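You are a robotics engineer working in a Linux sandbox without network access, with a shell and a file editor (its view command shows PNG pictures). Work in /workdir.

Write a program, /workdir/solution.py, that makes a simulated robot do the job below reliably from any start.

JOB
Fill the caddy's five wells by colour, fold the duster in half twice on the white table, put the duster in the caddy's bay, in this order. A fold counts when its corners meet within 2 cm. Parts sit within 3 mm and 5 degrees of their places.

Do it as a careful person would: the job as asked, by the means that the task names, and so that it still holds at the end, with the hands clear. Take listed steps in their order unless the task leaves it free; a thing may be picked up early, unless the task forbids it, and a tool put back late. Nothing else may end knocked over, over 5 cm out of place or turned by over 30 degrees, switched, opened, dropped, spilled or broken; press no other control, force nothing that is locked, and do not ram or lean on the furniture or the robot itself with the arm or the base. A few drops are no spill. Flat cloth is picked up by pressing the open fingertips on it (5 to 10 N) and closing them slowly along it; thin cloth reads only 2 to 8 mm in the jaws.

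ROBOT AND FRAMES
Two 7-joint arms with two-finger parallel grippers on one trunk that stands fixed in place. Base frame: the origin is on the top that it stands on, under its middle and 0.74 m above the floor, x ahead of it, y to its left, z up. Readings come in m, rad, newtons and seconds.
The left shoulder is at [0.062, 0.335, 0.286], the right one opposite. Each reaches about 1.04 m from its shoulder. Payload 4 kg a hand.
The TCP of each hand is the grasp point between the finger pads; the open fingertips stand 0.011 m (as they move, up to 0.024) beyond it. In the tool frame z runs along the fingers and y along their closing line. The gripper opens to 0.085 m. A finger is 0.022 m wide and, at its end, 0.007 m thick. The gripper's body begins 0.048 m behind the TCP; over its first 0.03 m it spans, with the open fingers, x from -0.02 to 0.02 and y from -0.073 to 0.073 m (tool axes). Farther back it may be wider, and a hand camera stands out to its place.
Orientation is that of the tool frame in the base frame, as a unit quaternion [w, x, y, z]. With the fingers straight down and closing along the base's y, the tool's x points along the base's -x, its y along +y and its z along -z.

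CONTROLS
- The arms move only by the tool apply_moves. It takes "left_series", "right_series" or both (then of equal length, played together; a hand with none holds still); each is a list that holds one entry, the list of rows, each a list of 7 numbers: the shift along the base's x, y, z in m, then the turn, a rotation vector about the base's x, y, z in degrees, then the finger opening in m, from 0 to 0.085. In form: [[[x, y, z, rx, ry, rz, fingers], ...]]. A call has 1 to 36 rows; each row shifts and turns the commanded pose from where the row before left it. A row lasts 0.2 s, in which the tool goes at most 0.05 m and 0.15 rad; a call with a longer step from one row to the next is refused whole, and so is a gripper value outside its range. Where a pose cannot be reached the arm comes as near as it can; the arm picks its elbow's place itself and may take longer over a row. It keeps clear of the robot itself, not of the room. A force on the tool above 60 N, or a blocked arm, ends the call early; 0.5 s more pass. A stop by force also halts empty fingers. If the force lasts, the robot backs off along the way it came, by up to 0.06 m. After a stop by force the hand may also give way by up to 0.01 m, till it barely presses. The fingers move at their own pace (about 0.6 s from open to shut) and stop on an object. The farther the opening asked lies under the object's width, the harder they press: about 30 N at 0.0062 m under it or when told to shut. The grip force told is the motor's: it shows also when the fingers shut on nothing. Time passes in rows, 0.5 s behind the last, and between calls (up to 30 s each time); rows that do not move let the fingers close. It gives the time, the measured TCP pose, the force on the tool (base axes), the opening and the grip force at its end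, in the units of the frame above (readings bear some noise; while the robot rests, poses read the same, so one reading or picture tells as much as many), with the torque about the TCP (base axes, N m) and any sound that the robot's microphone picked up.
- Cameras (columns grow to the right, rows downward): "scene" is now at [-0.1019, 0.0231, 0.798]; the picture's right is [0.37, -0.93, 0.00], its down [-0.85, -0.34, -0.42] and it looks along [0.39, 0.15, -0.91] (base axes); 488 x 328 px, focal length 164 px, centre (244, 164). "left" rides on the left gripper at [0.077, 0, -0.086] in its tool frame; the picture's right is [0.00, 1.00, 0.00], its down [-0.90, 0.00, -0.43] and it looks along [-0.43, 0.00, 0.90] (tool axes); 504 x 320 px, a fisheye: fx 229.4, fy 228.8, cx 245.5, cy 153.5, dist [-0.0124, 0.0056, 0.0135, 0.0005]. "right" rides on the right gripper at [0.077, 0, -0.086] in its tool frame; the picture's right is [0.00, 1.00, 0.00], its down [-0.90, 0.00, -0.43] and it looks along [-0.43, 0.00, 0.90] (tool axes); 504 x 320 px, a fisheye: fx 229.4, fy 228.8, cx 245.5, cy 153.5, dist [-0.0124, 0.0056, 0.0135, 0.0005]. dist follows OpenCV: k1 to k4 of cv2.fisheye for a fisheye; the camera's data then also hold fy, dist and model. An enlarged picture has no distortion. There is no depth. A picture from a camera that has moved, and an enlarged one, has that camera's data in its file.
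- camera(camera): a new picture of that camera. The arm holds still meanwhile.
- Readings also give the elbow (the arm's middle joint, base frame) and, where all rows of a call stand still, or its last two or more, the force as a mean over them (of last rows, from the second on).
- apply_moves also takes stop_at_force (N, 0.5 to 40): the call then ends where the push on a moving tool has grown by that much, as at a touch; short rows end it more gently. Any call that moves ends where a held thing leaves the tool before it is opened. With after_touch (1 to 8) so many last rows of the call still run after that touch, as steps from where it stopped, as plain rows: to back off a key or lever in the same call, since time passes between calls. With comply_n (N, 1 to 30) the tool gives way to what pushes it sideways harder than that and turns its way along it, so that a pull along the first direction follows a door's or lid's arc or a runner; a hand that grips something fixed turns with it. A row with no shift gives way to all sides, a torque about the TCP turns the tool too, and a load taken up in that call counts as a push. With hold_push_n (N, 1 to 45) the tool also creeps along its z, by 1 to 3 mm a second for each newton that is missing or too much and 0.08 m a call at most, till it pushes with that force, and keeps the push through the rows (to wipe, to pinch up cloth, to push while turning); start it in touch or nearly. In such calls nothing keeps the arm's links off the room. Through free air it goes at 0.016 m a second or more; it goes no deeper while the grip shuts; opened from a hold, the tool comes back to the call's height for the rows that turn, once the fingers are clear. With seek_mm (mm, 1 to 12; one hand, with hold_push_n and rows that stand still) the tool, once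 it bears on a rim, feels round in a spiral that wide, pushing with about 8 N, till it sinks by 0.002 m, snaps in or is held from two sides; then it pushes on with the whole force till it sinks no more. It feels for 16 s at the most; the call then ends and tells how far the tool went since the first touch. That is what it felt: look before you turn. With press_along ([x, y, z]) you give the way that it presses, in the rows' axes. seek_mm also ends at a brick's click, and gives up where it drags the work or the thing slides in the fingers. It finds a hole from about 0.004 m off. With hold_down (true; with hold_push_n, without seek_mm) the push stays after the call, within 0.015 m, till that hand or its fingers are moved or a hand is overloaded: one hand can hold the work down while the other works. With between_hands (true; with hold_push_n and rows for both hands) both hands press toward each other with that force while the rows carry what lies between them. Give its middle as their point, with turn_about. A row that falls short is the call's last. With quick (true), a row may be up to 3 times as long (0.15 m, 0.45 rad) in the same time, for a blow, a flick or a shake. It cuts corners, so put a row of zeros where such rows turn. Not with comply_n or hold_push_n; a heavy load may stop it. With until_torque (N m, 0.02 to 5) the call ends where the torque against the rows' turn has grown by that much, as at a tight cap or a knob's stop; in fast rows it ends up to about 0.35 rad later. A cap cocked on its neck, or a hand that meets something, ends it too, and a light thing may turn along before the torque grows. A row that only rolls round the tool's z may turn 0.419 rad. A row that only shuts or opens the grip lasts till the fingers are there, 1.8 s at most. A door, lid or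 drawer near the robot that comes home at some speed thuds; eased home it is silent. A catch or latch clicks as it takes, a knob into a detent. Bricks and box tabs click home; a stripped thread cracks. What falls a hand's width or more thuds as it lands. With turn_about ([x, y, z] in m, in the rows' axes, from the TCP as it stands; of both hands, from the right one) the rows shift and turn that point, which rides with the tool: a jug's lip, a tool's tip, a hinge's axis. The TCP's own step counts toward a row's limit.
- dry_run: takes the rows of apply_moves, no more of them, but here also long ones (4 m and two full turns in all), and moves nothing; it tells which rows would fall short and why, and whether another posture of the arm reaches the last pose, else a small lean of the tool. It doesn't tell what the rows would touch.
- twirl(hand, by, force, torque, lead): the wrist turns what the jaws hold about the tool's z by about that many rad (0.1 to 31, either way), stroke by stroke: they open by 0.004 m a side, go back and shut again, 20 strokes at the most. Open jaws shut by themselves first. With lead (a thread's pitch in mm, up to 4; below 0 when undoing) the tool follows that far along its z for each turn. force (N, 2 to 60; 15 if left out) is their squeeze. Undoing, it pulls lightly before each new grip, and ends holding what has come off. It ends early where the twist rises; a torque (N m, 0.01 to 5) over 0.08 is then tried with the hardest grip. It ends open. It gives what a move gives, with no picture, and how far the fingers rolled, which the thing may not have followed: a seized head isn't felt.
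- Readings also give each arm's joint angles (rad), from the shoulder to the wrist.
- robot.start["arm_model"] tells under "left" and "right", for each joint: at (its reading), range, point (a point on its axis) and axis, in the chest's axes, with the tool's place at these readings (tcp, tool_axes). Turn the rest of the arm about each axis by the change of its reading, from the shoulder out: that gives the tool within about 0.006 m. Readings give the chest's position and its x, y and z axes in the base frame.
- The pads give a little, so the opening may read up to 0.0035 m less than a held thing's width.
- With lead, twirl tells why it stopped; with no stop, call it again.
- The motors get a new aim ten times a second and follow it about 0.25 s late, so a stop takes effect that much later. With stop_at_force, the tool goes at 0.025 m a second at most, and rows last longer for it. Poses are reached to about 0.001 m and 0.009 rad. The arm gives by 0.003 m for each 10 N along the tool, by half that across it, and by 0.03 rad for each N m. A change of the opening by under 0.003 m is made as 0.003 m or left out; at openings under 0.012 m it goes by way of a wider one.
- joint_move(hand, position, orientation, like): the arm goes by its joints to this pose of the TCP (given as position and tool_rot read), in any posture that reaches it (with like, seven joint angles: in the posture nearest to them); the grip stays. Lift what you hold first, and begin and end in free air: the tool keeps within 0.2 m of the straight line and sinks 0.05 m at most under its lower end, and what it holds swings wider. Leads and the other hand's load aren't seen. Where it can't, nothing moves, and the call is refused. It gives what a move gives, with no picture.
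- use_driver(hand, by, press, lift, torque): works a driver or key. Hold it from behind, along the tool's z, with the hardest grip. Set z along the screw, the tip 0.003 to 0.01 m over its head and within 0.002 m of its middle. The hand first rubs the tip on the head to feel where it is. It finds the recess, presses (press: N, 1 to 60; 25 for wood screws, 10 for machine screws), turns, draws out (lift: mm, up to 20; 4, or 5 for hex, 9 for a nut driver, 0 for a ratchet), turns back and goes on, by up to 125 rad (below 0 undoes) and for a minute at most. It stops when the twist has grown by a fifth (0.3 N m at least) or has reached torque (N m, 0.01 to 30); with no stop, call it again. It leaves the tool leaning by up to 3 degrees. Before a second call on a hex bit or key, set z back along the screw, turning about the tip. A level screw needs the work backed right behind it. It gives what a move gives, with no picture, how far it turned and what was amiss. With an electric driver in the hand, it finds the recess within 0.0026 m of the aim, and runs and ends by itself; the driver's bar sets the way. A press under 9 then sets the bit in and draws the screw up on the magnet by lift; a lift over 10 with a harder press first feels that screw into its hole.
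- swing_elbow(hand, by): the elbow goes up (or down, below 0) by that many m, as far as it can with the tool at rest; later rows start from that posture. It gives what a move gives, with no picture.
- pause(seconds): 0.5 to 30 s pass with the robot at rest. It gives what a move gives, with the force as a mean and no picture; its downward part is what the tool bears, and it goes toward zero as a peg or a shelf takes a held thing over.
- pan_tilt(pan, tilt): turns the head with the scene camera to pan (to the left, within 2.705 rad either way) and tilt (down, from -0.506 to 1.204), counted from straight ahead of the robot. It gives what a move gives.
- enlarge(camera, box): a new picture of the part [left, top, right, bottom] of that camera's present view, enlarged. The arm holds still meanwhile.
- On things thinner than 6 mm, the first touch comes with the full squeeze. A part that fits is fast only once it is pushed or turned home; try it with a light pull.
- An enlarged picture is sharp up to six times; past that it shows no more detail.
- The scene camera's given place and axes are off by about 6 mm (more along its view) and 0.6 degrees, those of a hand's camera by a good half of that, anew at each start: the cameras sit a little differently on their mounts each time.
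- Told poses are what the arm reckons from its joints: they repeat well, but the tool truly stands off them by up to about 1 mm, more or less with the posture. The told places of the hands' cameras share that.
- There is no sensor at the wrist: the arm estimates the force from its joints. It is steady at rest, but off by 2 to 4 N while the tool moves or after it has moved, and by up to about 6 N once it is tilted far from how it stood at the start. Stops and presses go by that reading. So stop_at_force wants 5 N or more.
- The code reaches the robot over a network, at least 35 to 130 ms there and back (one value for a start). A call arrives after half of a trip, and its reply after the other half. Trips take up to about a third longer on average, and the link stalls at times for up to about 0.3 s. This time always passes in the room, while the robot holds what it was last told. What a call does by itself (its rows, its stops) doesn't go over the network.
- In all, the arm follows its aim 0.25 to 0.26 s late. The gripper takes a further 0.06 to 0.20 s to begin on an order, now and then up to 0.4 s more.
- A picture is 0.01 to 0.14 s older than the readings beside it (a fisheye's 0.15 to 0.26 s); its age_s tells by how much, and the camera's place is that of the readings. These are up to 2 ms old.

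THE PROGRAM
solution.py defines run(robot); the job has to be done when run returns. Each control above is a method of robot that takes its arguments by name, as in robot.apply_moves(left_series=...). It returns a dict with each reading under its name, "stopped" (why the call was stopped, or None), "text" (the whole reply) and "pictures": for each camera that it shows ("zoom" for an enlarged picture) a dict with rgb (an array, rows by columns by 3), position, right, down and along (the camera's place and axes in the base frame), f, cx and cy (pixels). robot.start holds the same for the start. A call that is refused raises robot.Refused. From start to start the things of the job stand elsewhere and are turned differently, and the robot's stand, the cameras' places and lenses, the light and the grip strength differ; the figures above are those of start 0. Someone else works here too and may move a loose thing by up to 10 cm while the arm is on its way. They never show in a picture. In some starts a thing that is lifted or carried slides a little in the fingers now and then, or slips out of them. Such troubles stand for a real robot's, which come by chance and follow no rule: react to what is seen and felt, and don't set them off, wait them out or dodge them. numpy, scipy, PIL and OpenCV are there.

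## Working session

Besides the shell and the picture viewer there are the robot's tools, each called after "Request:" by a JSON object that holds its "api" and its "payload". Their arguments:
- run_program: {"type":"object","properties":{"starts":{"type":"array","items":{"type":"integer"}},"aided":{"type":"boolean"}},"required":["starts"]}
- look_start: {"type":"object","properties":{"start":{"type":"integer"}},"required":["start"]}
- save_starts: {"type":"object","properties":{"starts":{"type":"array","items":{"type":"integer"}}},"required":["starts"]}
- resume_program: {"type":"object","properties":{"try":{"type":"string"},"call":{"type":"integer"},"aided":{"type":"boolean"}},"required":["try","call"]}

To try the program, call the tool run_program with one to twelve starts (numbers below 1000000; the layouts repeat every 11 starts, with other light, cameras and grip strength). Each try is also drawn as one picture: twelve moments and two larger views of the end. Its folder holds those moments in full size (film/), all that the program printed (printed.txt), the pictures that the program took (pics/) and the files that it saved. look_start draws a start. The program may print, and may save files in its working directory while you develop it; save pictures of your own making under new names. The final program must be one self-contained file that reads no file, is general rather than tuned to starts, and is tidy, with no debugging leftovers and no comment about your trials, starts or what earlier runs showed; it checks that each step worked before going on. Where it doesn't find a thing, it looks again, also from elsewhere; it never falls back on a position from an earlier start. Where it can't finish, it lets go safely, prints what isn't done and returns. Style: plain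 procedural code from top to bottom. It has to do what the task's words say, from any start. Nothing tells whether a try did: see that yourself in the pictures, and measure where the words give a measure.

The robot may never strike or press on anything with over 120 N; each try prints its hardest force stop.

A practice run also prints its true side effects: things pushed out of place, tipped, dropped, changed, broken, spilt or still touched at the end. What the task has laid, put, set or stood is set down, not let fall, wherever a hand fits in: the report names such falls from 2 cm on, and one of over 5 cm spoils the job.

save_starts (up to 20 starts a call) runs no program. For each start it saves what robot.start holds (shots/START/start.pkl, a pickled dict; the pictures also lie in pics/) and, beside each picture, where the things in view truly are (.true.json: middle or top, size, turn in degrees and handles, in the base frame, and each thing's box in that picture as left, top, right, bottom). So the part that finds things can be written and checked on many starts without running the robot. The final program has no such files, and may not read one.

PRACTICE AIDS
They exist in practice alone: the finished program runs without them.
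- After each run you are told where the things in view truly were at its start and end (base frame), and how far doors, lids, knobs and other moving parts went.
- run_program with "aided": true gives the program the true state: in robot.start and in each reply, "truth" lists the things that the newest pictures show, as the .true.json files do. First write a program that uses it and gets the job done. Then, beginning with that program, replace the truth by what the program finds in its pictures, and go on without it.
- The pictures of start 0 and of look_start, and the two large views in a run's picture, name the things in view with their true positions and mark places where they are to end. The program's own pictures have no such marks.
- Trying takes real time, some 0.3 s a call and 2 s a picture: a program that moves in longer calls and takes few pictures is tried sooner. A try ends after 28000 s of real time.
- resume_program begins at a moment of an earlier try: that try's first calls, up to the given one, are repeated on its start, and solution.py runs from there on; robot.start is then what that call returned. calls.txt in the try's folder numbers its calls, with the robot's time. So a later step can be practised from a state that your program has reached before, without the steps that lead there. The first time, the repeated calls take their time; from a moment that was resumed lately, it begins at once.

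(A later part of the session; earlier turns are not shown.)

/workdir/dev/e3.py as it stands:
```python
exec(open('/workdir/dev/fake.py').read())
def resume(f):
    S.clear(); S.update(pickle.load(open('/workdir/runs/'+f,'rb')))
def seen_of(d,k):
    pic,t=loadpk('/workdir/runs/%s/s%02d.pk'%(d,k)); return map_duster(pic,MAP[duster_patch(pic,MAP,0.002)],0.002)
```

```bash
cd /workdir; wc -l src/*.py; cat build.sh; cat dev/resume.py; cat dev/l6.py; ls runs | tail -30
```

```text
    55 src/a_head.py
   431 src/b_arm.py
   169 src/c_see.py
   143 src/d_table.py
   300 src/e_find.py
   433 src/f_wells.py
   299 src/g_duster.py
   424 src/h_cloth.py
   597 src/i_fold.py
    60 src/z_run.py
  2911 total
#!/bin/bash
cd /workdir; cat src/*.py $@ dev/hook.py > solution.py; python3 -m py_compile solution.py && wc -l solution.py

# ---- practice only: go on from a saved state
def restore(robot):
    import glob, pickle
    for f in ["/workdir/runs/" + r for r in open("/workdir/dev/states.txt").read().split()]:
        try: d = pickle.load(open(f, "rb"))
        except Exception: continue
        n = d.get("now")
        if n and abs(n["time_s"] - robot.start["time_s"]) < 4 and all(np.allclose(n[h + "_position"], robot.start[h + "_position"], atol=0.002) for h in HANDS):
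            S.clear(); S.update(d); S["robot"] = robot; S["now"] = robot.start
            _T["n"] = d["calls"]; trace("restored", f)
            return
    raise RuntimeError("no state at %s" % robot.start["time_s"])
def run(robot):
    restore(robot)
    try:
        experiment()
    except Stuck as trouble:
        print("Not done:", trouble)
def true_corners():
    return np.array(_T["truth"]["duster"]["own_corners"])
def shot(tag, camera="scene", points=None):
    if points is None and camera == "scene": points = [[x, y, 0] for x in (0.03, 0.5) for y in (-0.33, 0.33)]
    pic = look(camera, points)
    _T["k"] = _T.get("k", 0) + 1
    cv2.imwrite("s%02d_%s.png" % (_T["k"], tag), pic["rgb"][:, :, ::-1])
    t = _T["truth"].get("duster", {})
    trace("shot", _T["k"], tag, t.get("own_corners"), t.get("lies_open"), t.get("top_z"))
    import pickle
    pickle.dump((tag, {k: v for k, v in pic.items() if k not in ("hsv", "balanced")}, t, S["white"].get(camera)), open("s%02d.pk" % _T["k"], "wb"))
    return pic
def adopt(robot, f):
    import pickle
    d = pickle.load(open("/workdir/runs/" + f + "/end.pkl", "rb"))
    S.clear(); S.update(d); S["robot"] = robot; S["now"] = robot.start
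    rest()
    for h in HANDS:
        S["aim"][h] = make_pose((0, 0), 0, 0, opening=S["now"][h + "_width"] if S["now"][h + "_width"] > 0.012 and S["now"][h + "_grip_force"] < 5 else 0.0); resync(h)
def run(robot):
    names = open("/workdir/dev/states.txt").read().split()
    if names[0] == "adopt": adopt(robot, names[1])
    else: restore(robot)
    try:
        experiment()
    except Stuck as trouble:
        print("Not done:", trouble)
exec(open('/workdir/dev/e3.py').read())
import re
for d in sorted(glob.glob('runs/08[345]_start*')):
    L=open(d+'/log.txt').read().split('\n')
    for i,l in enumerate(L):
        if 'in bay' in l or 'round 2' in l:
            t=[x for x in L[max(0,i-3):i] if 'TRUE' in x][-1]; k=int(re.search(r'TRUE (\d+)',t)[1]); n=int(t[1:].split()[0])
            resume(d[5:]+'/at%d.pkl'%n); pic,_=loadpk(d+'/s%02d.pk'%k); z=0.012 if 'in bay' in l else 0.008
            seen=map_duster(pic,MAP[duster_patch(pic,MAP,z)],z)
            red,green,_=np.moveaxis(pic['balanced'],2,0); red=np.where(glaring(pic),green/0.6,red)
            red,green=(from_above(pic,im,seen['places'],z)+0.002 for im in (red,green))
            tint=ndimage.gaussian_filter(green/red,0.6); hem=seen['patch']&(tint<np.median(tint[seen['patch']])-0.06)
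            deep=ndimage.distance_transform_edt(seen['patch'])
            print(d[14:],k,'bay' if z>0.01 else 'tab',t.split('dist')[1].split(',')[-1].strip(' ]'),[int((hem&(deep>a)).sum()) for a in (22,30)],end=' | ')
083_start46
083_start47
083_start48
083_start49
083_start50
083_start52
084_start55
084_start56
084_start57
084_start58
084_start59
084_start60
084_start61
084_start62
084_start63
084_start64
084_start65
084_start68
085_start70
085_start71
085_start72
085_start73
085_start74
085_start75
085_start76
085_start77
085_start78
085_start79
085_start80
085_start85
```

```bash
cd /workdir; cat src/z_run.py; cat src/i_fold.py
```

```text
# ---------------------------------------------------------------- the job

def begin(robot):
    start = robot.start
    S.clear()
    S.update(robot=robot, now=start, aim={}, shoulder={}, lens={}, white={}, wells={}, loose={}, filled=set(),
             mount={camera: np.zeros(6) for camera in HANDS + ("scene",)},
             tall=np.zeros((0, 4)), heap=np.zeros((0, 4)), wall=True, edge=0.58)
    S["ruled out"] = []
    for hand in HANDS:
        joints = np.array(start["arm_model"][hand]["point"]) + start["chest position"]
        S["shoulder"][hand] = at(joints[0], joints[1, 2])
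        S["aim"][hand] = make_pose((0, 0), 0, 0)
        resync(hand)
        S["lens"][hand] = prepare(start["pictures"][hand], hand)
        S["lens"][hand].update(tcp=np.array(start[hand + "_position"]), tool=measured_axes(hand))
    S["white"].clear()


def look_round():
    """Parks the arms and finds the table, the caddy and the parts."""
    for hand in HANDS:
        draw_in(hand)
        if abs(S["now"][hand + "_joint angles"][2]) > 0.5:
            unwind(hand)
        park(hand)
    S["now"] = S["robot"].pan_tilt(pan=0.0, tilt=1.2)
    S["lens"]["scene"] = look("scene")
    table = look("scene", [[x, y, 0] for x in (-0.2, 0.8) for y in (-0.75, 0.75)])
    survey_table(table)
    locate_caddy()
    trace("wells", S["wells"])
    calibrate_on_wells()
    trace("wells", S["wells"], S["mount"][S["near"]])
    survey(PARTS)
    find_open_edges(table, calibrate_on_parts())


def let_go_safely():
    """Sets down what the hands still hold and draws them in."""
    rest()
    for hand in HANDS:
        if holding(hand):
            move(hand, changed(S["aim"][hand], z=0.025), step=0.005, stop_at_force=8)
            let_go(hand, opening=width(hand) + 0.014)
        draw_in(hand)


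def run(robot):
    begin(robot)
    try:
        look_round()
        fill_wells()
        park(S["near"])
        dump("wells")
        fold_duster()
    except (Stuck, robot.Refused) as trouble:
        steps = [f"the {part['colour']} well is not filled" for part in PARTS if part["colour"] not in S["filled"]]
        print(f"Not done: {', '.join(steps + ['the duster is not folded in the bay'])}. Why: {trouble}")
        let_go_safely()
# ---------------------------------------------------------------- spreading the duster
# A site is a place to pinch: its spot, the heading from the outer finger to the inner one, which stays
# where it is, the turn that lines the pinch up afterwards, and whether it takes a corner.


def end_site(seen, run, sign, angle):
    """The site nearest to a stretch of hem's first (sign 1) or last end (-1) that closes at angle to the hem, or None."""
    points, ways, free = run["points"][::sign], sign * run["ways"][::sign], run["free"][::sign]
    tips = [corner["tip"] for corner in seen["corners"] if corner["clear"] > 0.8 and np.linalg.norm(corner["tip"] - points[0]) < 0.035
            and corner["inward"] @ toward(heading(ways[0]) + 45 * sign) > 0.9]
    extra = int(np.linalg.norm(points[0] - tips[0]) / PACE) if tips else 0
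    if tips:
        points = np.vstack([np.linspace(tips[0], points[0], extra, endpoint=False), points])
        ways, free = np.pad(ways, ((extra, 0), (0, 0)), "edge"), np.pad(free, (extra, 0), "edge")
    along, inward = PINCH * toward(angle)
    count = int(along / PACE)
    first, inside = (4, 0.009) if tips and angle == 45 else (8 if tips else 5, 0.015)
    for k in range(first, len(points) - count - 4):
        if free[k - 4:k + count + 5].min() > 0.025 + inward:
            way, closing = ways[k + count // 2], heading(ways[k + count // 2]) + sign * angle
            return {"spot": points[k] + (inside if k < 6 else 0.015) * sign * left_of(way) + PINCH / 2 * toward(closing), "closing": closing, "way": way,
                    "corner": bool(tips) and k < 12, "start": (k - extra) * PACE, "used": along, "angle": angle}
    return None


def hem_holds(seen, runs):
    """Pairs of sites on one stretch of hem, with the span of cloth between them, the most promising first."""
    holds = []
    for run in runs:
        ends = ([end_site(seen, run, sign, angle) for angle in (0, 20, 45)] for sign in (1, -1))
        options = []
        for a, b in itertools.product(*([site for site in sites if site] for sites in ends)):
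            length, chord = len(run["points"]) * PACE - a["start"] - b["start"], b["spot"] - a["spot"]
            span = min(length - a["used"] - b["used"] - 0.006, np.linalg.norm(chord) + 0.01)
            merit = length + sum(0.08 * site["corner"] - 0.0003 * abs(site["angle"] - 45 * site["corner"]) for site in (a, b))
            if span > (0.115 if a["corner"] or b["corner"] else 0.15):
                sites = [dict(site, twist=wrap(heading(sign * chord) - heading(site["way"]))) for site, sign in ((a, 1), (b, -1))]
                options.append((merit, sites, span))
        holds += sorted(options, key=lambda hold: -hold[0])[:3]
    return [hold[1:] for hold in sorted(holds, key=lambda hold: -hold[0])]


def corner_holds(seen):
    """Pairs of sites at two neighbouring corners, with the span of cloth between them; first those from which whole sides hang."""
    cloth, holds = seen["places"][seen["patch"]], []
    for pair in itertools.permutations(clear_corners(seen), 2):
        chord = pair[1]["tip"] - pair[0]["tip"]
        twists = [wrap(heading(chord) + angle - heading(corner["inward"])) for corner, angle in zip(pair, (45, 135))]
        if 0.26 < np.linalg.norm(chord) < 0.325 and np.abs(twists).max() < 25:
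            sites = [{"spot": corner["tip"] + (INSET + PINCH / 2) * corner["inward"], "closing": heading(corner["inward"]),
                      "corner": True, "twist": twist, "angle": "C"} for corner, twist in zip(pair, twists)]
            sides = [cloth[np.abs((cloth - corner["tip"]) @ unit(chord)) < 0.03] - corner["tip"] for corner in pair]
            merit = min((side @ left_of(unit(chord))).max() for side in sides)
            holds.append((merit - 0.05 * all(near_any(corner, S["laid by"]) for corner in pair), sites, SIDE - 0.081))
    return [hold[1:] for hold in sorted(holds, key=lambda hold: -hold[0])]


def rim_holds(seen, corners):
    """Pairs of sites at one of the corners and far from it on the duster's rim, with the span of cloth between them."""
    inner, shade = (ndimage.distance_transform_edt(seen["patch"]) * FINE > 0.012) * 1.0, ndimage.gaussian_filter(seen["shade"], 1)
    holds = []
    for (rank, corner), length in itertools.product(enumerate(corners), (0.24, 0.21)):
        first, offs = corner["tip"] + (INSET + 0.002 if "clear" in corner else 0.022) * corner["inward"], np.arange(-60, 61, 2)
        rays = first + np.arange(0.03, length, 0.002)[:, None, None] * toward(heading(corner["inward"]) + offs).T
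        shades = read_map(seen, shade, rays)
        offs = offs[(read_map(seen, inner, rays).min(0) > 0.5) & (np.abs(shades[2:] - shades[:-2]).max(0) < 0.16)]
        for off, order in ((offs[0], 1), (offs[-1], -1)) if len(offs) else ():
            closing = heading(corner["inward"]) + off
            sites = [{"spot": first + PINCH / 2 * toward(closing), "closing": closing, "corner": True, "twist": 0},
                     {"spot": first + (length - PINCH / 2) * toward(closing), "closing": closing + 180, "corner": False, "twist": 0}]
            holds.append((length - 0.002 * off * order - 0.1 * rank, sites[::order], length - 2 * PINCH - 0.006))
    return [hold[1:] for hold in sorted(holds, key=lambda hold: -hold[0])]


def clear_corners(seen):
    """The corners that show well enough to be pinched, the best first."""
    return sorted((corner for corner in seen["corners"] if corner["clear"] > 0.85 and corner["depth"] > 0.04),
                  key=lambda corner: -corner["clear"] - 0.15 * corner["bare"] - 4 * min(corner["depth"], 0.06))


def ends_of(seen):
    """The two ends of the duster as it lies, where its corners tend to be, the more pointed one first."""
    cloth, outline = seen["places"][seen["patch"]], outline_of(seen)[0][::4]
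    apart = np.linalg.norm(outline[:, None] - outline, axis=2)
    tips = outline[list(np.unravel_index(np.argmax(apart), apart.shape))]
    near = [cloth[np.linalg.norm(cloth - tip, axis=1) < 0.07] for tip in tips]
    return [{"tip": tips[k], "inward": unit(near[k].mean(0) - tips[k]), "depth": 0.056, "bare": 1.0}
            for k in np.argsort([len(points) for points in near])]


def near_any(corner, spots):
    return any(np.linalg.norm(corner["tip"] - spot) < 0.08 for spot in spots)


def single_sites(seen, runs):
    """Sites by which one hand can draw the duster out: corners and ends, then hem, then the cloth round its middle."""
    corners = sorted(clear_corners(seen) + ends_of(seen), key=lambda corner: corner["bare"] < 0.6 or near_any(corner, S["laid by"]))
    sites = [{"spot": corner["tip"] + (INSET + PINCH / 2 if "clear" in corner else 0.04) * corner["inward"], "closing": heading(corner["inward"]),
              "corner": True, "end": "clear" not in corner} for corner in corners]
    ends = [end_site(seen, run, sign, 0) for run in sorted(runs, key=lambda run: -len(run["points"])) for sign in (1, -1)]
    sites += sorted((site for site in ends if site), key=lambda site: not site["corner"])
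    cloth = seen["places"][ndimage.binary_erosion(seen["patch"], iterations=12)]
    middle = cloth.mean(0)
    long, short = np.linalg.svd(cloth[::20] - middle, full_matrices=False)[2]
    for way in (long, -long, short, -short):
        spot = cloth[np.argmin(np.linalg.norm(cloth - middle - 0.7 * ((cloth - middle) @ way).max() * way, axis=1))]
        sites += [{"spot": spot, "closing": heading(-way) + turn, "corner": False} for turn in (90, 0)]
    return [dict(site, twist=0) for site in sites]


def tried(sites):
    """Whether these sites have been tried in vain since the duster was last laid."""
    return any(len(earlier) == len(sites) and all(np.linalg.norm(a["spot"] - b["spot"]) < 0.01 and abs(wrap(a["closing"] - b["closing"])) < 20
                                                  for a, b in zip(earlier, sites)) for earlier in S["tried"])


def lay_by(seen, lay, sites, span=None):
    """Pinches the duster at one or two sites, lets it hang and draws it out on the table; tells if there was a way to try."""
    def as_held(grips):
        held = {hand: changed(pose, (*PINCH / 2 * jaw_line(pose, site["closing"]), 0, site["twist"]), opening=0.0)
                for (hand, pose), site in zip(grips.items(), sites)}
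        return spanned(held, span) if span else held

    leads, liked = [heading(sites[0]["spot"] - seen["places"][seen["patch"]].mean(0))], kite_headings
    if span:
        leads, liked = [heading(sites[1]["spot"] - sites[0]["spot"]) - 90], lambda grips: S["edges"][0][1] + np.array([0, 90])
    for slack, leans in ((0, (0,)), (20, (0,)), (0, (-20, 0, 20)))[:4 - len(sites)]:
        choices = pinch_choices(*((site["spot"], site["closing"], PINCH) for site in sites), slack=slack, leans=leans)
        choices = [(grips, as_held(grips)) for grips in choices]
        choices = [(grips, held) for grips, held in choices if not span or gap_between(held).min() > 0.012]
        plan = plan_lay([held for _, held in choices], leads, lay, liked) if choices else None
        if plan:
            break
    else:
        return False
    grips = next(grips for grips, held in choices if held is plan["grips"])
    inward = {hand: jaw_line(pose, site["closing"]) for (hand, pose), site in zip(grips.items(), sites)}
    trace("sites", [(site["spot"].round(3).tolist(), round(site["closing"]), site.get("angle", "e" if site.get("end") else "r" if span else None), site["corner"], round(site["twist"])) for site in sites], span, slack, leans, "OVER" if lay is OVER_EDGE else "")
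    S["tried"].append(sites)
    sweeps = {hand: -0.02 * site["corner"] * inward[hand] for hand, site in zip(grips, sites)}
    if pinch(grips, seen, 10, {hand: PINCH / 2 * way for hand, way in inward.items()}, sweeps=sweeps):
        S["shares"] = S["shares"] + [share_open(seen)] if span else []
        if follow(plan):
            S["tried"].clear()
    at_corner = [hand for hand, site in zip(grips, sites) if site["corner"] and holding(hand) and S["aim"][hand][2] < 0.06]
    others = [hand for hand in grips if hand not in at_corner and S["aim"][hand][2] < 0.06]
    if others:
        move_together({hand: changed(S["aim"][hand], z=min(S["aim"][hand][2], 0.038)) for hand in others})
        let_go(*others, opening=0.03)
    if at_corner:
        unpinch({hand: -turned(inward[hand], S["aim"][hand][3] - grips[hand][3]) for hand in at_corner}, 0.07, 0.012)
    return True


def spread(seen):
    """Makes one move toward a flat duster: by two places on its rim while that opens it further, else by one."""
    runs, shares, ends = hem_runs(seen), S["shares"] + [share_open(seen)], ends_of(seen)
    patience = 5 if shares[-1] > 0.85 else 3
    holds = []
    if len(shares) <= patience or max(shares[-patience:]) > max(shares[:-patience]) + 0.03:
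        corners = [corner for corner in clear_corners(seen) if corner["bare"] > 0.6]
        if np.linalg.norm(ends[0]["tip"] - ends[1]["tip"]) > 0.35:
            corners += [end for end in ends if not near_any(end, [corner["tip"] for corner in corners])]
        corners.sort(key=lambda corner: not near_any(corner, S["laid by"]))
        pairs = corner_holds(seen)
        holds = [(OVER_EDGE, *hold) for hold in pairs]
        for sites, span in pairs + hem_holds(seen, runs)[:9] + (rim_holds(seen, corners)[:8] if shares[-1] > 0.3 else []):
            holds += [(lay, sites, span) for lay in (OVER_EDGE, SHEET if all(site["corner"] for site in sites) else FLAPPING)]
    holds += [(KITE, [site]) for site in single_sites(seen, runs)]
    if not any(lay_by(seen, *hold) for hold in holds if not tried(hold[1])):
        if not S["tried"]:
            raise Stuck("the duster can't be pinched where it lies")
        S["tried"].clear()


# ---------------------------------------------------------------- folding the duster

def plan_first_fold(seen, corners):
    """The plan to lift a flat duster by the middles of two facing edges and lay it doubled, or None."""
    for lay in (STRIP_SWUNG, STRIP_OVER_EDGE, STRIP)[0 if S["wall"] else 1:]:
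        plans = []
        for a, b in creases_of(seen, np.array([corner["tip"] for corner in corners])):
            leads, span = heading(b["spot"] - a["spot"]) + np.array([90, -90]), np.linalg.norm(b["spot"] - a["spot"]) - 0.03
            choices = pinch_choices(*((edge["spot"] + 0.016 * edge["inward"], leads[0], 0.034) for edge in (a, b)))
            plan = plan_lay(choices, leads, lay, lambda grips: [0, 180])
            if plan:
                plans.append(dict(plan, stops=[spanned(stop, span) for stop in plan["stops"]]))
        if plans:
            return min(plans, key=lambda plan: plan["cost"])
    return None


def curled(seen, corners, grips):
    """The corners whose tips stand up, going by how they shift between the head's view and the view of the hands over the grips."""
< truncated lines 255-339 >
...des the duster until one of its edges (place, way out, bite) stands over the table's and its corners suit.

    Gives where its corners then ought to be, or None if there is no way.
    """
    (brink, inland), goals = table_edge, []
    for (edge, out, bite), aside, slant in itertools.product(edges, np.arange(-0.2, 0.21, 0.01), (0, -12, 12, -25, 25)):
        turn = wrap(inland + slant + 180 - heading(out))
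        spot = at_brink(brink + aside * left_of(toward(inland)), turned(out, turn))
        goals.append((spot + turned(corners.mean(0) - edge + bite * out, turn), turn, 0.004 * abs(slant)))
    way = plan_slide(corners, goals, suits)
    return slide(seen, corners, *way) if way else None


def ends_of_strip(corners):
    """The two ends of the doubled duster, each as the place to hold it, the way out and the bite."""
    ends = 0.58 * corners[[2, 3]] + 0.42 * corners[[1, 0]]
    return [(ends[k], unit(ends[k] - ends[1 - k]), END_BITE) for k in (0, 1)]


def over_the_fold(grip, corners):
    """The stops by which the grip lays its end of the doubled duster, which lies at corners, on the other one."""
    near, far = corners[[2, 3]][::1 - 2 * grip["end"]]
    out = unit(near - far)
    start, goal = (corner + grip["inside"] * left_of(out) + bite * out for corner, bite in ((near, -END_BITE), (far, END_BITE)))
    turn = wrap(heading(corners[1] - corners[2]) + heading(corners[0] - corners[3]) - heading(out) - heading(grip["out"]) - 180)
    scale = np.linalg.norm(goal - start) / 0.266
    return [edgewise(start + share * (goal - start), z * scale, grip["yaw"] + share * turn, grip["lean"], turned(grip["out"], share * turn),
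                     np.clip(tilt, -grip["ahead"], grip["tilt"]), opening) for share, z, tilt, opening in OVER_THE_FOLD]


def drawn_back(pose):
    return changed(pose, -0.04 * axes_of(pose)[:, 2])


def plan_second_fold(corners, least_tilt=45):
    """The grip at the table's edge by which one end of the doubled duster can be laid on the other, or None."""
    for k, end in enumerate(ends_of_strip(corners)):
        for ahead, grip in itertools.product(range(55, least_tilt - 11, -10), face_grips(*end, least_tilt, (S["near"], other(S["near"])))):
            grip = dict(grip, end=k, ahead=ahead, inside=(grip["spot"] - corners[2 + k]) @ left_of(end[1]))
            stops = over_the_fold(grip, corners)
            if clear_at_brink(grip["hand"], through(grip["shut"][-1], stops + [drawn_back(stops[-1])])):
                return grip
    return None


def slide_strip(seen, corners):
    return slide_to_brink(seen, corners, S["edges"][2], ends_of_strip(corners), lambda tips: plan_second_fold(tips, 55))


def second_fold(corners, grip):
    """Lays one end of the doubled duster on the other, watching how far the lower half is dragged along.

    Gives the way that its back then faces and which of the back's corners is the closed one, or None.
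    """
    hand, out = grip["hand"], grip["out"]
    trace("fold", 2)
    trace("second", hand, grip["spot"], out, grip["tilt"], grip["lean"], grip["ahead"])
    if not (move(hand, *over_the_fold(grip, corners)[:5], step=0.015) and holding(hand)):
        return None
    stops = over_the_fold(grip, dragged(corners, out))
    if not (move(hand, *stops[5:-1], step=0.012) and holding(hand)):
        return None
    glance("over")
    move(hand, *stops[-1:] * 3, drawn_back(stops[-1]), step=0.012)
    return out, int((corners[0] - corners[3]) @ left_of(out) > 0)


def neat(seen, way, folds):
    """The corners of the duster, its back facing way, if it lies neatly folded that many times; else None."""
    corners = folded_corners(seen, way)
    if corners is None:
        return None
    sides = sides_of(corners)
    trace("neat", folds, sides, share_open(seen))
    over = sides - np.array([SIDE / folds, SIDE / 2] * 2)
    return corners if -0.025 < over.min() and over.max() < 0.02 else None


# From here on the pack's corners begin with the closed one, so that the third is the free one.
def corner_of(corners, k):
    return {"tip": corners[k], "inward": unit(unit(corners[k - 1] - corners[k]) + unit(corners[(k + 1) % 4] - corners[k]))}


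def press_down(corner):
    """Strokes the free corners of the pack flat; tells whether a hand could get at them."""
    return any(stroke(None, [corner], inset, 0, 0.036) for inset in (0.034, 0.04, 0.046, 0.054))


def well_folded(seen, pack):
    """Checks that the pack's free corners lie together, if need be after a stroke; gives a new view and its corners there, or None for them."""
    for stroked in (False, True):
        gap = corner_gap(seen, corner_of(pack, 2))
        if gap > 0.02 and (stroked or gap > 0.03 or not press_down(corner_of(pack, 2))):
            return seen, None
        seen = next_look(2)
        pack = found_again(seen, pack)
        if pack is None or gap <= 0.02:
            break
    return seen, pack


# ---------------------------------------------------------------- into the bay

# The fingertips' way up from the table's edge: how far out, how high, and how far the hand is tipped.
FROM_BRINK = ((0.0, 0.03, 55), (-0.015, 0.08, 45), (-0.05, 0.14, 25), (-0.11, 0.215, 0), (-0.2, 0.235, 0))
# Their way along a diagonal of the bay: how far the held corners are past its middle, how high, and how far the hand is tipped ahead.
ONTO_BAY = ((-0.075, 0.221, 0), (-0.074, 0.181, 10), (-0.023, 0.147, 20), (0.031, 0.095, 35), (0.068, 0.048, 45), (0.102, 0.027, 45))


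def hold_on_pack(corners):
    """Where the pack is held: the place of its free corners, the way out and the bite."""
    return corners[2], -corner_of(corners, 2)["inward"], CORNER_BITE


def way_into_bay(pose, bite, turn):
    """The way and the stops by which the near hand, from which the pack hangs in pose, lays it in the bay; None if there is none.

    The hand stays turned to its way as it was at the table's edge, so that the same side of the pack comes to lie below.
    """
    hand, (middle, (along, away)) = S["near"], bay_frame()
    options = []
    for way, most in itertools.product((unit(away + along), unit(away - along), unit(along - away), unit(-along - away)), (45, 35)):
        yaw = wound(hand, edgewise(middle, 0.1, heading(way) + turn, pose[4], way, 0, 0))[3]
        stops = [edgewise(middle + (ahead - bite) * way, z, yaw, pose[4], way, min(tilt, most), 0.0) for ahead, z, tilt in ONTO_BAY]
        poses = through(stops[0], stops[1:] + [drawn_back(stops[-1])])
        if fits(hand, np.vstack([stops[0], poses]), obstacles(duster=False), 0.04, 0.005) and gap_to_table(poses).min() > 0.01:
            options.append((abs(yaw - pose[3]) + 300 * (way @ away < 0) - 10 * most, way, stops))
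    return min(options, key=lambda option: option[0])[1:] if options else None


def plan_carry(corners, least_tilt=35):
    """The near hand's grip at the table's edge by which the pack can be taken to the bay, with the stops that lift it; or None.

    The hand comes by the way on which it will leave.
    """
    for grip in face_grips(*hold_on_pack(corners), least_tilt, [S["near"]]):
        lift, approach = ([edgewise(grip["spot"] + off * grip["out"], z, grip["yaw"], grip["lean"], grip["out"], min(grip["tilt"], tilt), opening)
                           for off, z, tilt in FROM_BRINK] for opening in (0.0, OPEN))
        approach = approach[:0:-1] + grip["approach"]
        if (clear_at_brink(S["near"], through(grip["shut"][-1], lift)) and clear_at_brink(S["near"], through(approach[0], approach))
                and way_into_bay(lift[-1], CORNER_BITE + DRAWN_IN, grip["turn"])):
            return dict(grip, lift=lift, approach=approach)
    return None


def slide_pack(seen, corners):
    return slide_to_brink(seen, corners, S["edges"][1], [hold_on_pack(corners)], lambda tips: plan_carry(tips, 45))


def carry_pack(hand, goal):
    """Takes the hanging pack to goal, well over the things on the table; tells whether it got there in the jaws."""
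    things = obstacles(duster=False)
    things[:, 2] += 0.07 * (things[:, 3] < 0.5)
    arrived = holding(hand) and travel(hand, goal, load=0.215, least=0.24, step=0.025, things=things)
    rest()
    return arrived and holding(hand)


def carry_to_bay(corners, grip):
    """Lifts the pack by its free corners and lays it in the bay; gives the way that they face, or None."""
    hand, out = S["near"], grip["out"]
    trace("fold", 3, grip["tilt"], grip["lean"])
    bite = (dragged(corners + DRAWN_IN * out, out)[2] - grip["spot"]) @ out
    trace("bite", bite)
    if not move(hand, *grip["lift"], step=0.015):
        return None
    for _ in range(3):
        before, (way, stops) = bay_frame()[0], way_into_bay(S["aim"][hand], bite, grip["turn"]) or (None, None)
        if not (stops and carry_pack(hand, stops[0])):
            return None
        trace("over the bay", way, width(hand), stops[-1])
        if not follow_caddy(look(hand)) or np.linalg.norm(bay_frame()[0] - before) < 0.005:
            break
    if not (move(hand, *stops[1:], step=0.015) and holding(hand)):
        return None
    peek("laid", hand)
    opened = changed(stops[-1], opening=0.022)
    off = drawn_back(opened)
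    move(hand, opened, opened, opened, off, changed(off, z=0.13), step=0.015)
    return way


def see_in_bay():
    """Maps the duster in the bay with the near hand's camera."""
    hand = S["near"]
    if not any(view(hand, at(bay_frame()[0], 0), away, 10, (0, 30, -30, 60, -60)) for away in (0.33, 0.42)):
        raise Stuck("the duster can't be checked in the bay")
    follow_caddy(look(hand))
    middle = bay_frame()[0]
    return map_duster(look(hand, around(middle, 0.17)), around(middle, 0.14)[:, :2], 0.012)


def lies_in_bay(way):
    """Whether the duster lies neatly folded within the bay's walls, its free corners together toward way, if need be after a stroke."""
    for stroked in (False, True):
        seen = see_in_bay()
        (middle, axes), corners = bay_frame(), neat(seen, way, 2) if seen["patch"].any() else None
        inside = np.all(np.abs((seen["places"][seen["patch"]] - middle) @ axes.T) < BAY / 2 + 0.005, axis=1)
        trace("in bay", inside.mean(), (seen["places"][seen["patch"]].mean(0) - middle) @ axes.T)
        if corners is None or inside.mean() < 0.98:
            break
        corner = corner_of(corners, np.argmax(corners @ way))
        gap = corner_gap(seen, corner)
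        if gap < (0.017 if stroked else 0.02):
            return True
        if stroked or gap > 0.03 or not press_down(corner):
            break
    return False


# ---------------------------------------------------------------- the duster from the heap to the bay

MOST_LOOKS = 120  # one for each move with the duster


def next_look(folds):
    """Clears the hands away and maps the duster, which has been folded that many times."""
    S["looks"] += 1
    if S["looks"] > MOST_LOOKS:
        raise Stuck("it did not come to lie neatly")
    put_down()
    seen = see_duster(0.002 + 0.003 * folds)
    trace("round", folds, share_open(seen), [] if folds else [corner["lies"] for corner in sheet_corners(seen)])
    return seen


def touch_up(seen, corners, done):
    """Draws the open duster square or smooths its corners, where that is needed and hasn't been done in vain; tells whether it did."""
    rough, (pair, lack) = [corner for corner in corners if corner["lies"] == "rough"], slackest(corners)
    trace("lack", lack, sides_of(np.array([corner["tip"] for corner in corners])))
    again = done["stretch"] and all(near_any(corner, done["stretch"][-1]) for corner in pair)
    if lack > 0.015 and len(done["stretch"]) < 2 or lack > (0.013 if again else 0.008) and not rough and len(done["stretch"]) < 6:
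        done["stretch"].append([corner["tip"] for corner in pair])
        return stretch(seen, pair, lack + 0.003)
    done["smooth"] += [rough] if rough else []
    return 0 < len(rough) and len(done["smooth"]) <= 3 and treat(seen, rough, uncurl if len(done["smooth"]) == 3 else iron)


def lay_flat():
    """Spreads the duster until it lies square with flat corners; gives how it was last seen and the plan for the first fold."""
    done = collections.defaultdict(list)
    while True:
        seen = next_look(0)
        corners, plan = sheet_corners(seen), None
        if len(corners) == 4 and all(corner["lies"] != "hidden" for corner in corners):
            if touch_up(seen, corners, done):
                continue
            if all(corner["lies"] == "flat" for corner in corners) and slackest(corners)[1] <= 0.013:
                plan = plan_first_fold(seen, corners)
        if plan:
            done["uncurl"].append(curled(seen, corners, plan["grips"]))
            if len(done["uncurl"]) > 3 or not treat(seen, done["uncurl"][-1], uncurl, (0.024, 0.032)[len(done["uncurl"]) % 2]):
                return seen, plan
        else:
            spread(seen)
            done.clear()


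def take_at_brink(seen, corners, folds, plan_grip, slide_there):
    """Slides the folded duster to the table's edge and takes it there; gives where its corners lay and the grip, or None."""
    for _ in range(8):
        grip = plan_grip(corners)
        if grip is None:
            corners = slide_there(seen, corners)
        elif take_by_faces(seen, grip):
            return corners, grip
        if corners is not None:
            seen = next_look(folds)
            corners = found_again(seen, corners)
        if corners is None:
            break
    return None


def fold_and_stow():
    """Takes the duster from wherever it lies through both folds into the bay; tells whether it lies well there."""
    seen, plan = lay_flat()
    trace("fold", 1)
    if not (pinch(plan["grips"], seen, 7) and follow(plan)):
        return False
    let_go(*HANDS)
    S["shares"] = []
    seen = next_look(1)
    strip = neat(seen, plan["way"], 1)
    if strip is None or max(corner_gap(seen, corner_of(strip, k)) for k in (2, 3)) > 0.02:
        return False

    taken = take_at_brink(seen, strip, 1, plan_second_fold, slide_strip)
    laid = second_fold(*taken) if taken else None
    if laid is None:
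        return False
    (back, closed), seen = laid, next_look(2)
    pack = neat(seen, back, 2)
    if pack is not None:
        seen, pack = well_folded(seen, np.roll(pack, -closed, axis=0))
    if pack is None:
        return False

    taken = take_at_brink(seen, pack, 2, plan_carry, slide_pack)
    way = carry_to_bay(*taken) if taken else None
    if way is None:
        return False
    if lies_in_bay(way):
        return True
    if S["looks"] > MOST_LOOKS - 12:
        raise Stuck("it lies there, but not neatly")
    seen = see_in_bay()
    if seen["patch"].any():
        spread(seen)
    return False


def fold_duster():
    S.update({"heap": np.zeros((0, 4)), "tried": [], "shares": [], "laid by": [], "looks": 0})
    while not fold_and_stow():
        pass
    put_down()
```

```bash
cd /workdir; sed -n 188,282p src/i_fold.py; cat dev/hook.py
```

```text
        if plans:
            return min(plans, key=lambda plan: plan["cost"])
    return None


def curled(seen, corners, grips):
    """The corners whose tips stand up, going by how they shift between the head's view and the view of the hands over the grips."""
    if not hover(grips):
        return []
    rest()
    pics, high = {hand: look(hand) for hand in grips}, []
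    for corner in corners:
        pic = pics[min(grips, key=lambda hand: np.linalg.norm(grips[hand][:2] - corner["tip"]))]
        close = map_duster(pic, around(corner["tip"] + 0.03 * corner["inward"], 0.03)[:, :2], seen["level"])
        sights = [tip_shown(shown, corner) for shown in (seen, close)]
        if all(sights):
            shift, slant = np.subtract(*sights)
            trace("curl", corner["tip"], shift @ slant / (slant @ slant), np.round(sights, 4).tolist())
            high += [dict(corner, tip=corner["meet"])] * int(shift @ slant / (slant @ slant) > 0.0095)
    return high


# The table's edge gives room for a finger under the cloth, so that a hand can take all its layers by their faces.
END_BITE, CORNER_BITE = 0.016, 0.024  # how far in from an edge and from a corner's tip the fingertips are set
DRAWN_IN = 0.01  # about how much more cloth the jaws draw in as they shut

# The fingertips' way from one end of the doubled duster to the other: share, height, how far the hand is tipped back, opening.
OVER_THE_FOLD = ((0.0, 0.02, 55, 0), (0.055, 0.042, 45, 0), (0.17, 0.072, 25, 0), (0.34, 0.112, 10, 0), (0.5, 0.135, 0, 0),
                 (0.64, 0.108, -15, 0), (0.77, 0.073, -30, 0), (0.88, 0.046, -45, 0), (1.0, 0.02, -55, 0), (1.0, 0.02, -55, 0.016))


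def edgewise(spot, z, yaw, lean, out, tilt, opening):
    """The pose of that yaw and lean, tipped so that its wrist leads along out, whose lower fingertip stands at spot and z."""
    pose, tip = make_pose(spot, z, yaw, lean, opening=opening), tipping(out, tilt)
    pose = oriented(pose, tip @ axes_of(pose))
    pose[:3] -= tip @ at(np.sign(tilt) * out * opening / 2, 0) + (0.024 - 0.013 * (opening / OPEN) ** 2) * axes_of(pose)[:, 2]
    return pose


def at_brink(spot, out):
    """Where, on the line through spot along out, a fingertip that points back along it just clears the table's edge."""
    brink, inland = min(S["edges"], key=lambda edge: out @ toward(edge[1]))
    room = 0.006 + 0.011 * abs(out @ toward(inland + 90)) - (brink - spot) @ toward(inland)
    return spot + out * room / max(-out @ toward(inland), 0.1)


def clear_at_brink(hand, poses):
    """Whether the hand can take the poses, clear of things and, but for its fingers, of the table."""
    centres, radii = balls_at(poses)
    gaps = np.hypot(np.maximum(beyond_edges(centres), 0), np.maximum(centres[..., 2], 0)) - radii
    return gaps[:, 6:].min() > 0.004 and fits(hand, poses, obstacles(duster=False), 0.05)


def face_grips(edge, out, bite, least_tilt, hands):
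    """The ways to take by its faces, about bite deep, cloth whose edge stands out over the table's toward out."""
    spot = at_brink(edge, out)
    if beyond_edges(spot + 0.01 * out) - beyond_edges(spot) < 0.007 or not -0.004 < (edge - spot) @ out - bite < 0.009:
        return
    for tilt, lean, hand, turn in itertools.product(range(55, least_tilt - 1, -10), (0, -15, 15), hands, (90, -90)):
        yaw = wound(hand, edgewise(spot, 0, heading(out) + turn, lean, out, 0, 0))[3]
        dip = min(0.036 - OPEN * np.sin(np.radians(tilt)), -0.022)
        reach = [edgewise(spot + off * out, z, yaw, lean, out, tilt, OPEN)
                 for off, z in ((bite + 0.012, 0.05), (bite + 0.012, dip), (0.014, dip), (0, dip + 0.008), (0, 0.002))]
        if posture(hand, np.array(reach))[2].min() > 0.05 and clear_at_brink(hand, through(reach[0], reach[1:])):
            shut = np.array([edgewise(spot, 0.002, yaw, lean, out, tilt, opening) for opening in (*np.linspace(0.07, 0.014, 7), 0)])
            if clear_at_brink(hand, shut):
                yield {"hand": hand, "spot": spot, "out": out, "turn": turn, "yaw": yaw, "lean": lean, "tilt": tilt,
                       "approach": reach[:1], "reach": reach[1:], "shut": shut}


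def take_by_faces(seen, grip):
    """Makes the grip at the table's edge, if the duster still lies as seen; tells whether the jaws hold it."""
    hand, way = grip["hand"], grip["approach"]
    park(other(hand))
    if not (travel(hand, way[0]) and move(hand, *way)):
        return False
    if unmoved(seen):
        if move(hand, *grip["reach"], step=0.025):
            peek("under", hand)
            play({hand: grip["shut"]})
            rest(1.0)
            trace("taken", width(hand))
            peek("taken", hand)
            if holding(hand):
                return True
        move(hand, changed(S["aim"][hand], opening=OPEN), grip["reach"][0], step=0.025)
    move(hand, *way[::-1], step=0.025)
    return False


def slide_to_brink(seen, corners, table_edge, edges, suits):
    """Slides the duster until one of its edges (place, way out, bite) stands over the table's and its corners suit.

    Gives where its corners then ought to be, or None if there is no way.
    """


# ---- practice only
import time as _time
_LOG = open("log.txt", "w")
_T = {"t": 0, "n": 0, "truth": {}, "t0": _time.time()}
np.set_printoptions(precision=4, suppress=True, linewidth=200)
def trace(*a):
    print("[%d %.0fs]" % (_T["n"], _T["t"]), *[round(float(x), 4) if isinstance(x, (float, np.floating)) else x for x in a], file=_LOG, flush=True)
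class _Robot:
    def __init__(self, robot):
        self._r = robot; self.start = robot.start; self.Refused = robot.Refused
        self._see(robot.start)
    def _see(self, r):
        _T["t"] = r.get("time_s", _T["t"])
        for t in r.get("truth", []) or []:
            old = _T["truth"].get(t["name"])
            _T["truth"][t["name"]] = t
    def __getattr__(self, name):
        def call(**kw):
            try:
                r = getattr(self._r, name)(**kw)
            except self._r.Refused as e:
                trace("REFUSED", name, str(e)[:300]); raise
            _T["n"] += 1
            self._see(r)
            if name == "dry_run":
                if "fall short" in r["text"]: trace("DRY", r["text"][:200])
            elif r.get("stopped") and "stop_at_force" not in kw: trace("STOP", name, r["stopped"][:150])
            elif name == "apply_moves":
                extra = [l for l in r["text"].split("\n") if "short" in l or "sound" in l or "heard" in l]
                if extra: trace("NOTE", extra)
            if name in ("camera", "enlarge") and "truth" in r:
                import json
                with open("truth.jsonl", "a") as f: f.write(json.dumps({"n": _T["n"], "t": _T["t"], "pos": [float(x) for x in list(r["pictures"].values())[0]["position"]], "truth": r["truth"]}) + "\n")
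            return r
        return call
def dump(name):
    import pickle
    def slim(p): return {k: v for k, v in p.items() if k not in ("hsv", "balanced") and k not in HUES}
    d = {k: v for k, v in S.items() if k not in ("robot", "landmarks", "head saw")}
    d["lens"] = {k: slim(v) for k, v in S["lens"].items()}
    d["calls"] = _T["n"]
    pickle.dump(d, open(name + ".pkl", "wb"))
def _note(tag, pic):
    import pickle
    _T["k"] = _T.get("k", 0) + 1
    cv2.imwrite("s%02d_%s.png" % (_T["k"], tag), pic["rgb"][:, :, ::-1])
    t = _T["truth"].get("duster", {})
    c = np.array(t.get("own_corners", np.zeros((4, 3)))); d = np.linalg.norm(c[:, None] - c, axis=2)
    trace("TRUE", _T["k"], tag, (c * 1000).round().astype(int).tolist(), t.get("lies_open"), "dist", np.sort(d[np.triu_indices(4, 1)] * 1000).round().astype(int).tolist())
    pickle.dump((tag, {k: v for k, v in pic.items() if k not in ("hsv", "balanced") and k not in HUES}, t, S["white"].get(pic["camera"])), open("s%02d.pk" % _T["k"], "wb"))
_map_duster = map_duster
def map_duster(pic, spots, z):
    _note("seen" if pic["camera"] == "scene" or z > 0.01 else "side", pic); dump("at%d" % _T["n"]); return _map_duster(pic, spots, z)
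_run = run
def run(robot):
    try:
        _run(_Robot(robot))
    finally:
        dump("end")
        trace("END wall", _time.time() - _T["t0"], "cpu", _time.process_time())
_fold_duster, _see_duster = fold_duster, see_duster
_CAP = 1700
def _start():
    import os, re
    m = re.search(r"start(\d+)", os.getcwd())
    return int(m[1]) if m else int(abs(S["shoulder"]["left"][2] + S["edge"] + S["wells"]["red"][0]) * 1e6)
def fold_duster():
    n = _start(); _T["cloth"] = _T["t"]
    S["variant"], S["variant2"] = (n % 2), (n // 2) % 2
    trace("variants", __import__("os").getcwd(), n, S["variant"], S["variant2"])
    _fold_duster()
def see_duster(z=0.002):
    seen = _see_duster(z)
    if _T["t"] - _T.get("cloth", _T["t"]) > _CAP: raise Stuck("practice time is up")
    return seen
def peek(tag, *hands):
    for hand in hands: _note(tag, look(hand))
def true_heights(tips):
    c = np.array(_T["truth"]["duster"]["own_corners"])
    return [c[np.argmin(np.linalg.norm(c[:, :2] - tip, axis=1)), 2] for tip in tips]
def glance(tag):
    if not _T.get("glances"): return
    look("scene")
    trace("GL", tag, (np.array(_T["truth"]["duster"]["own_corners"]) * 1000).round().astype(int).tolist())
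def side_peek():
    if _T.get("glances"): _note("mid", look("scene", [[x, y, z] for x in (0.1, 0.55) for y in (-0.3, 0.3) for z in (0, 0.1)]))

_corner_gap = corner_gap
def corner_gap(seen, corner):
    gap = _corner_gap(seen, corner)
    if _EXTRA:
        for turn in (-50, 50):
            tip, z = corner["tip"], seen["level"]; middle = tip + 0.025 * corner["inward"]
            hand = min(HANDS, key=lambda hand: np.linalg.norm(S["aim"][hand][:2] - tip))
            if view(hand, at(tip, z), 0.22, 30, [heading(corner["inward"]) + 180 + turn - heading(tip - S["shoulder"][hand][:2])]):
                trace("extra", turn, layer_gap(map_duster(look(hand, around(middle, 0.075, z, z)), around(middle, 0.02)[:, :2], z), corner))
    return gap
_EXTRA = False
```

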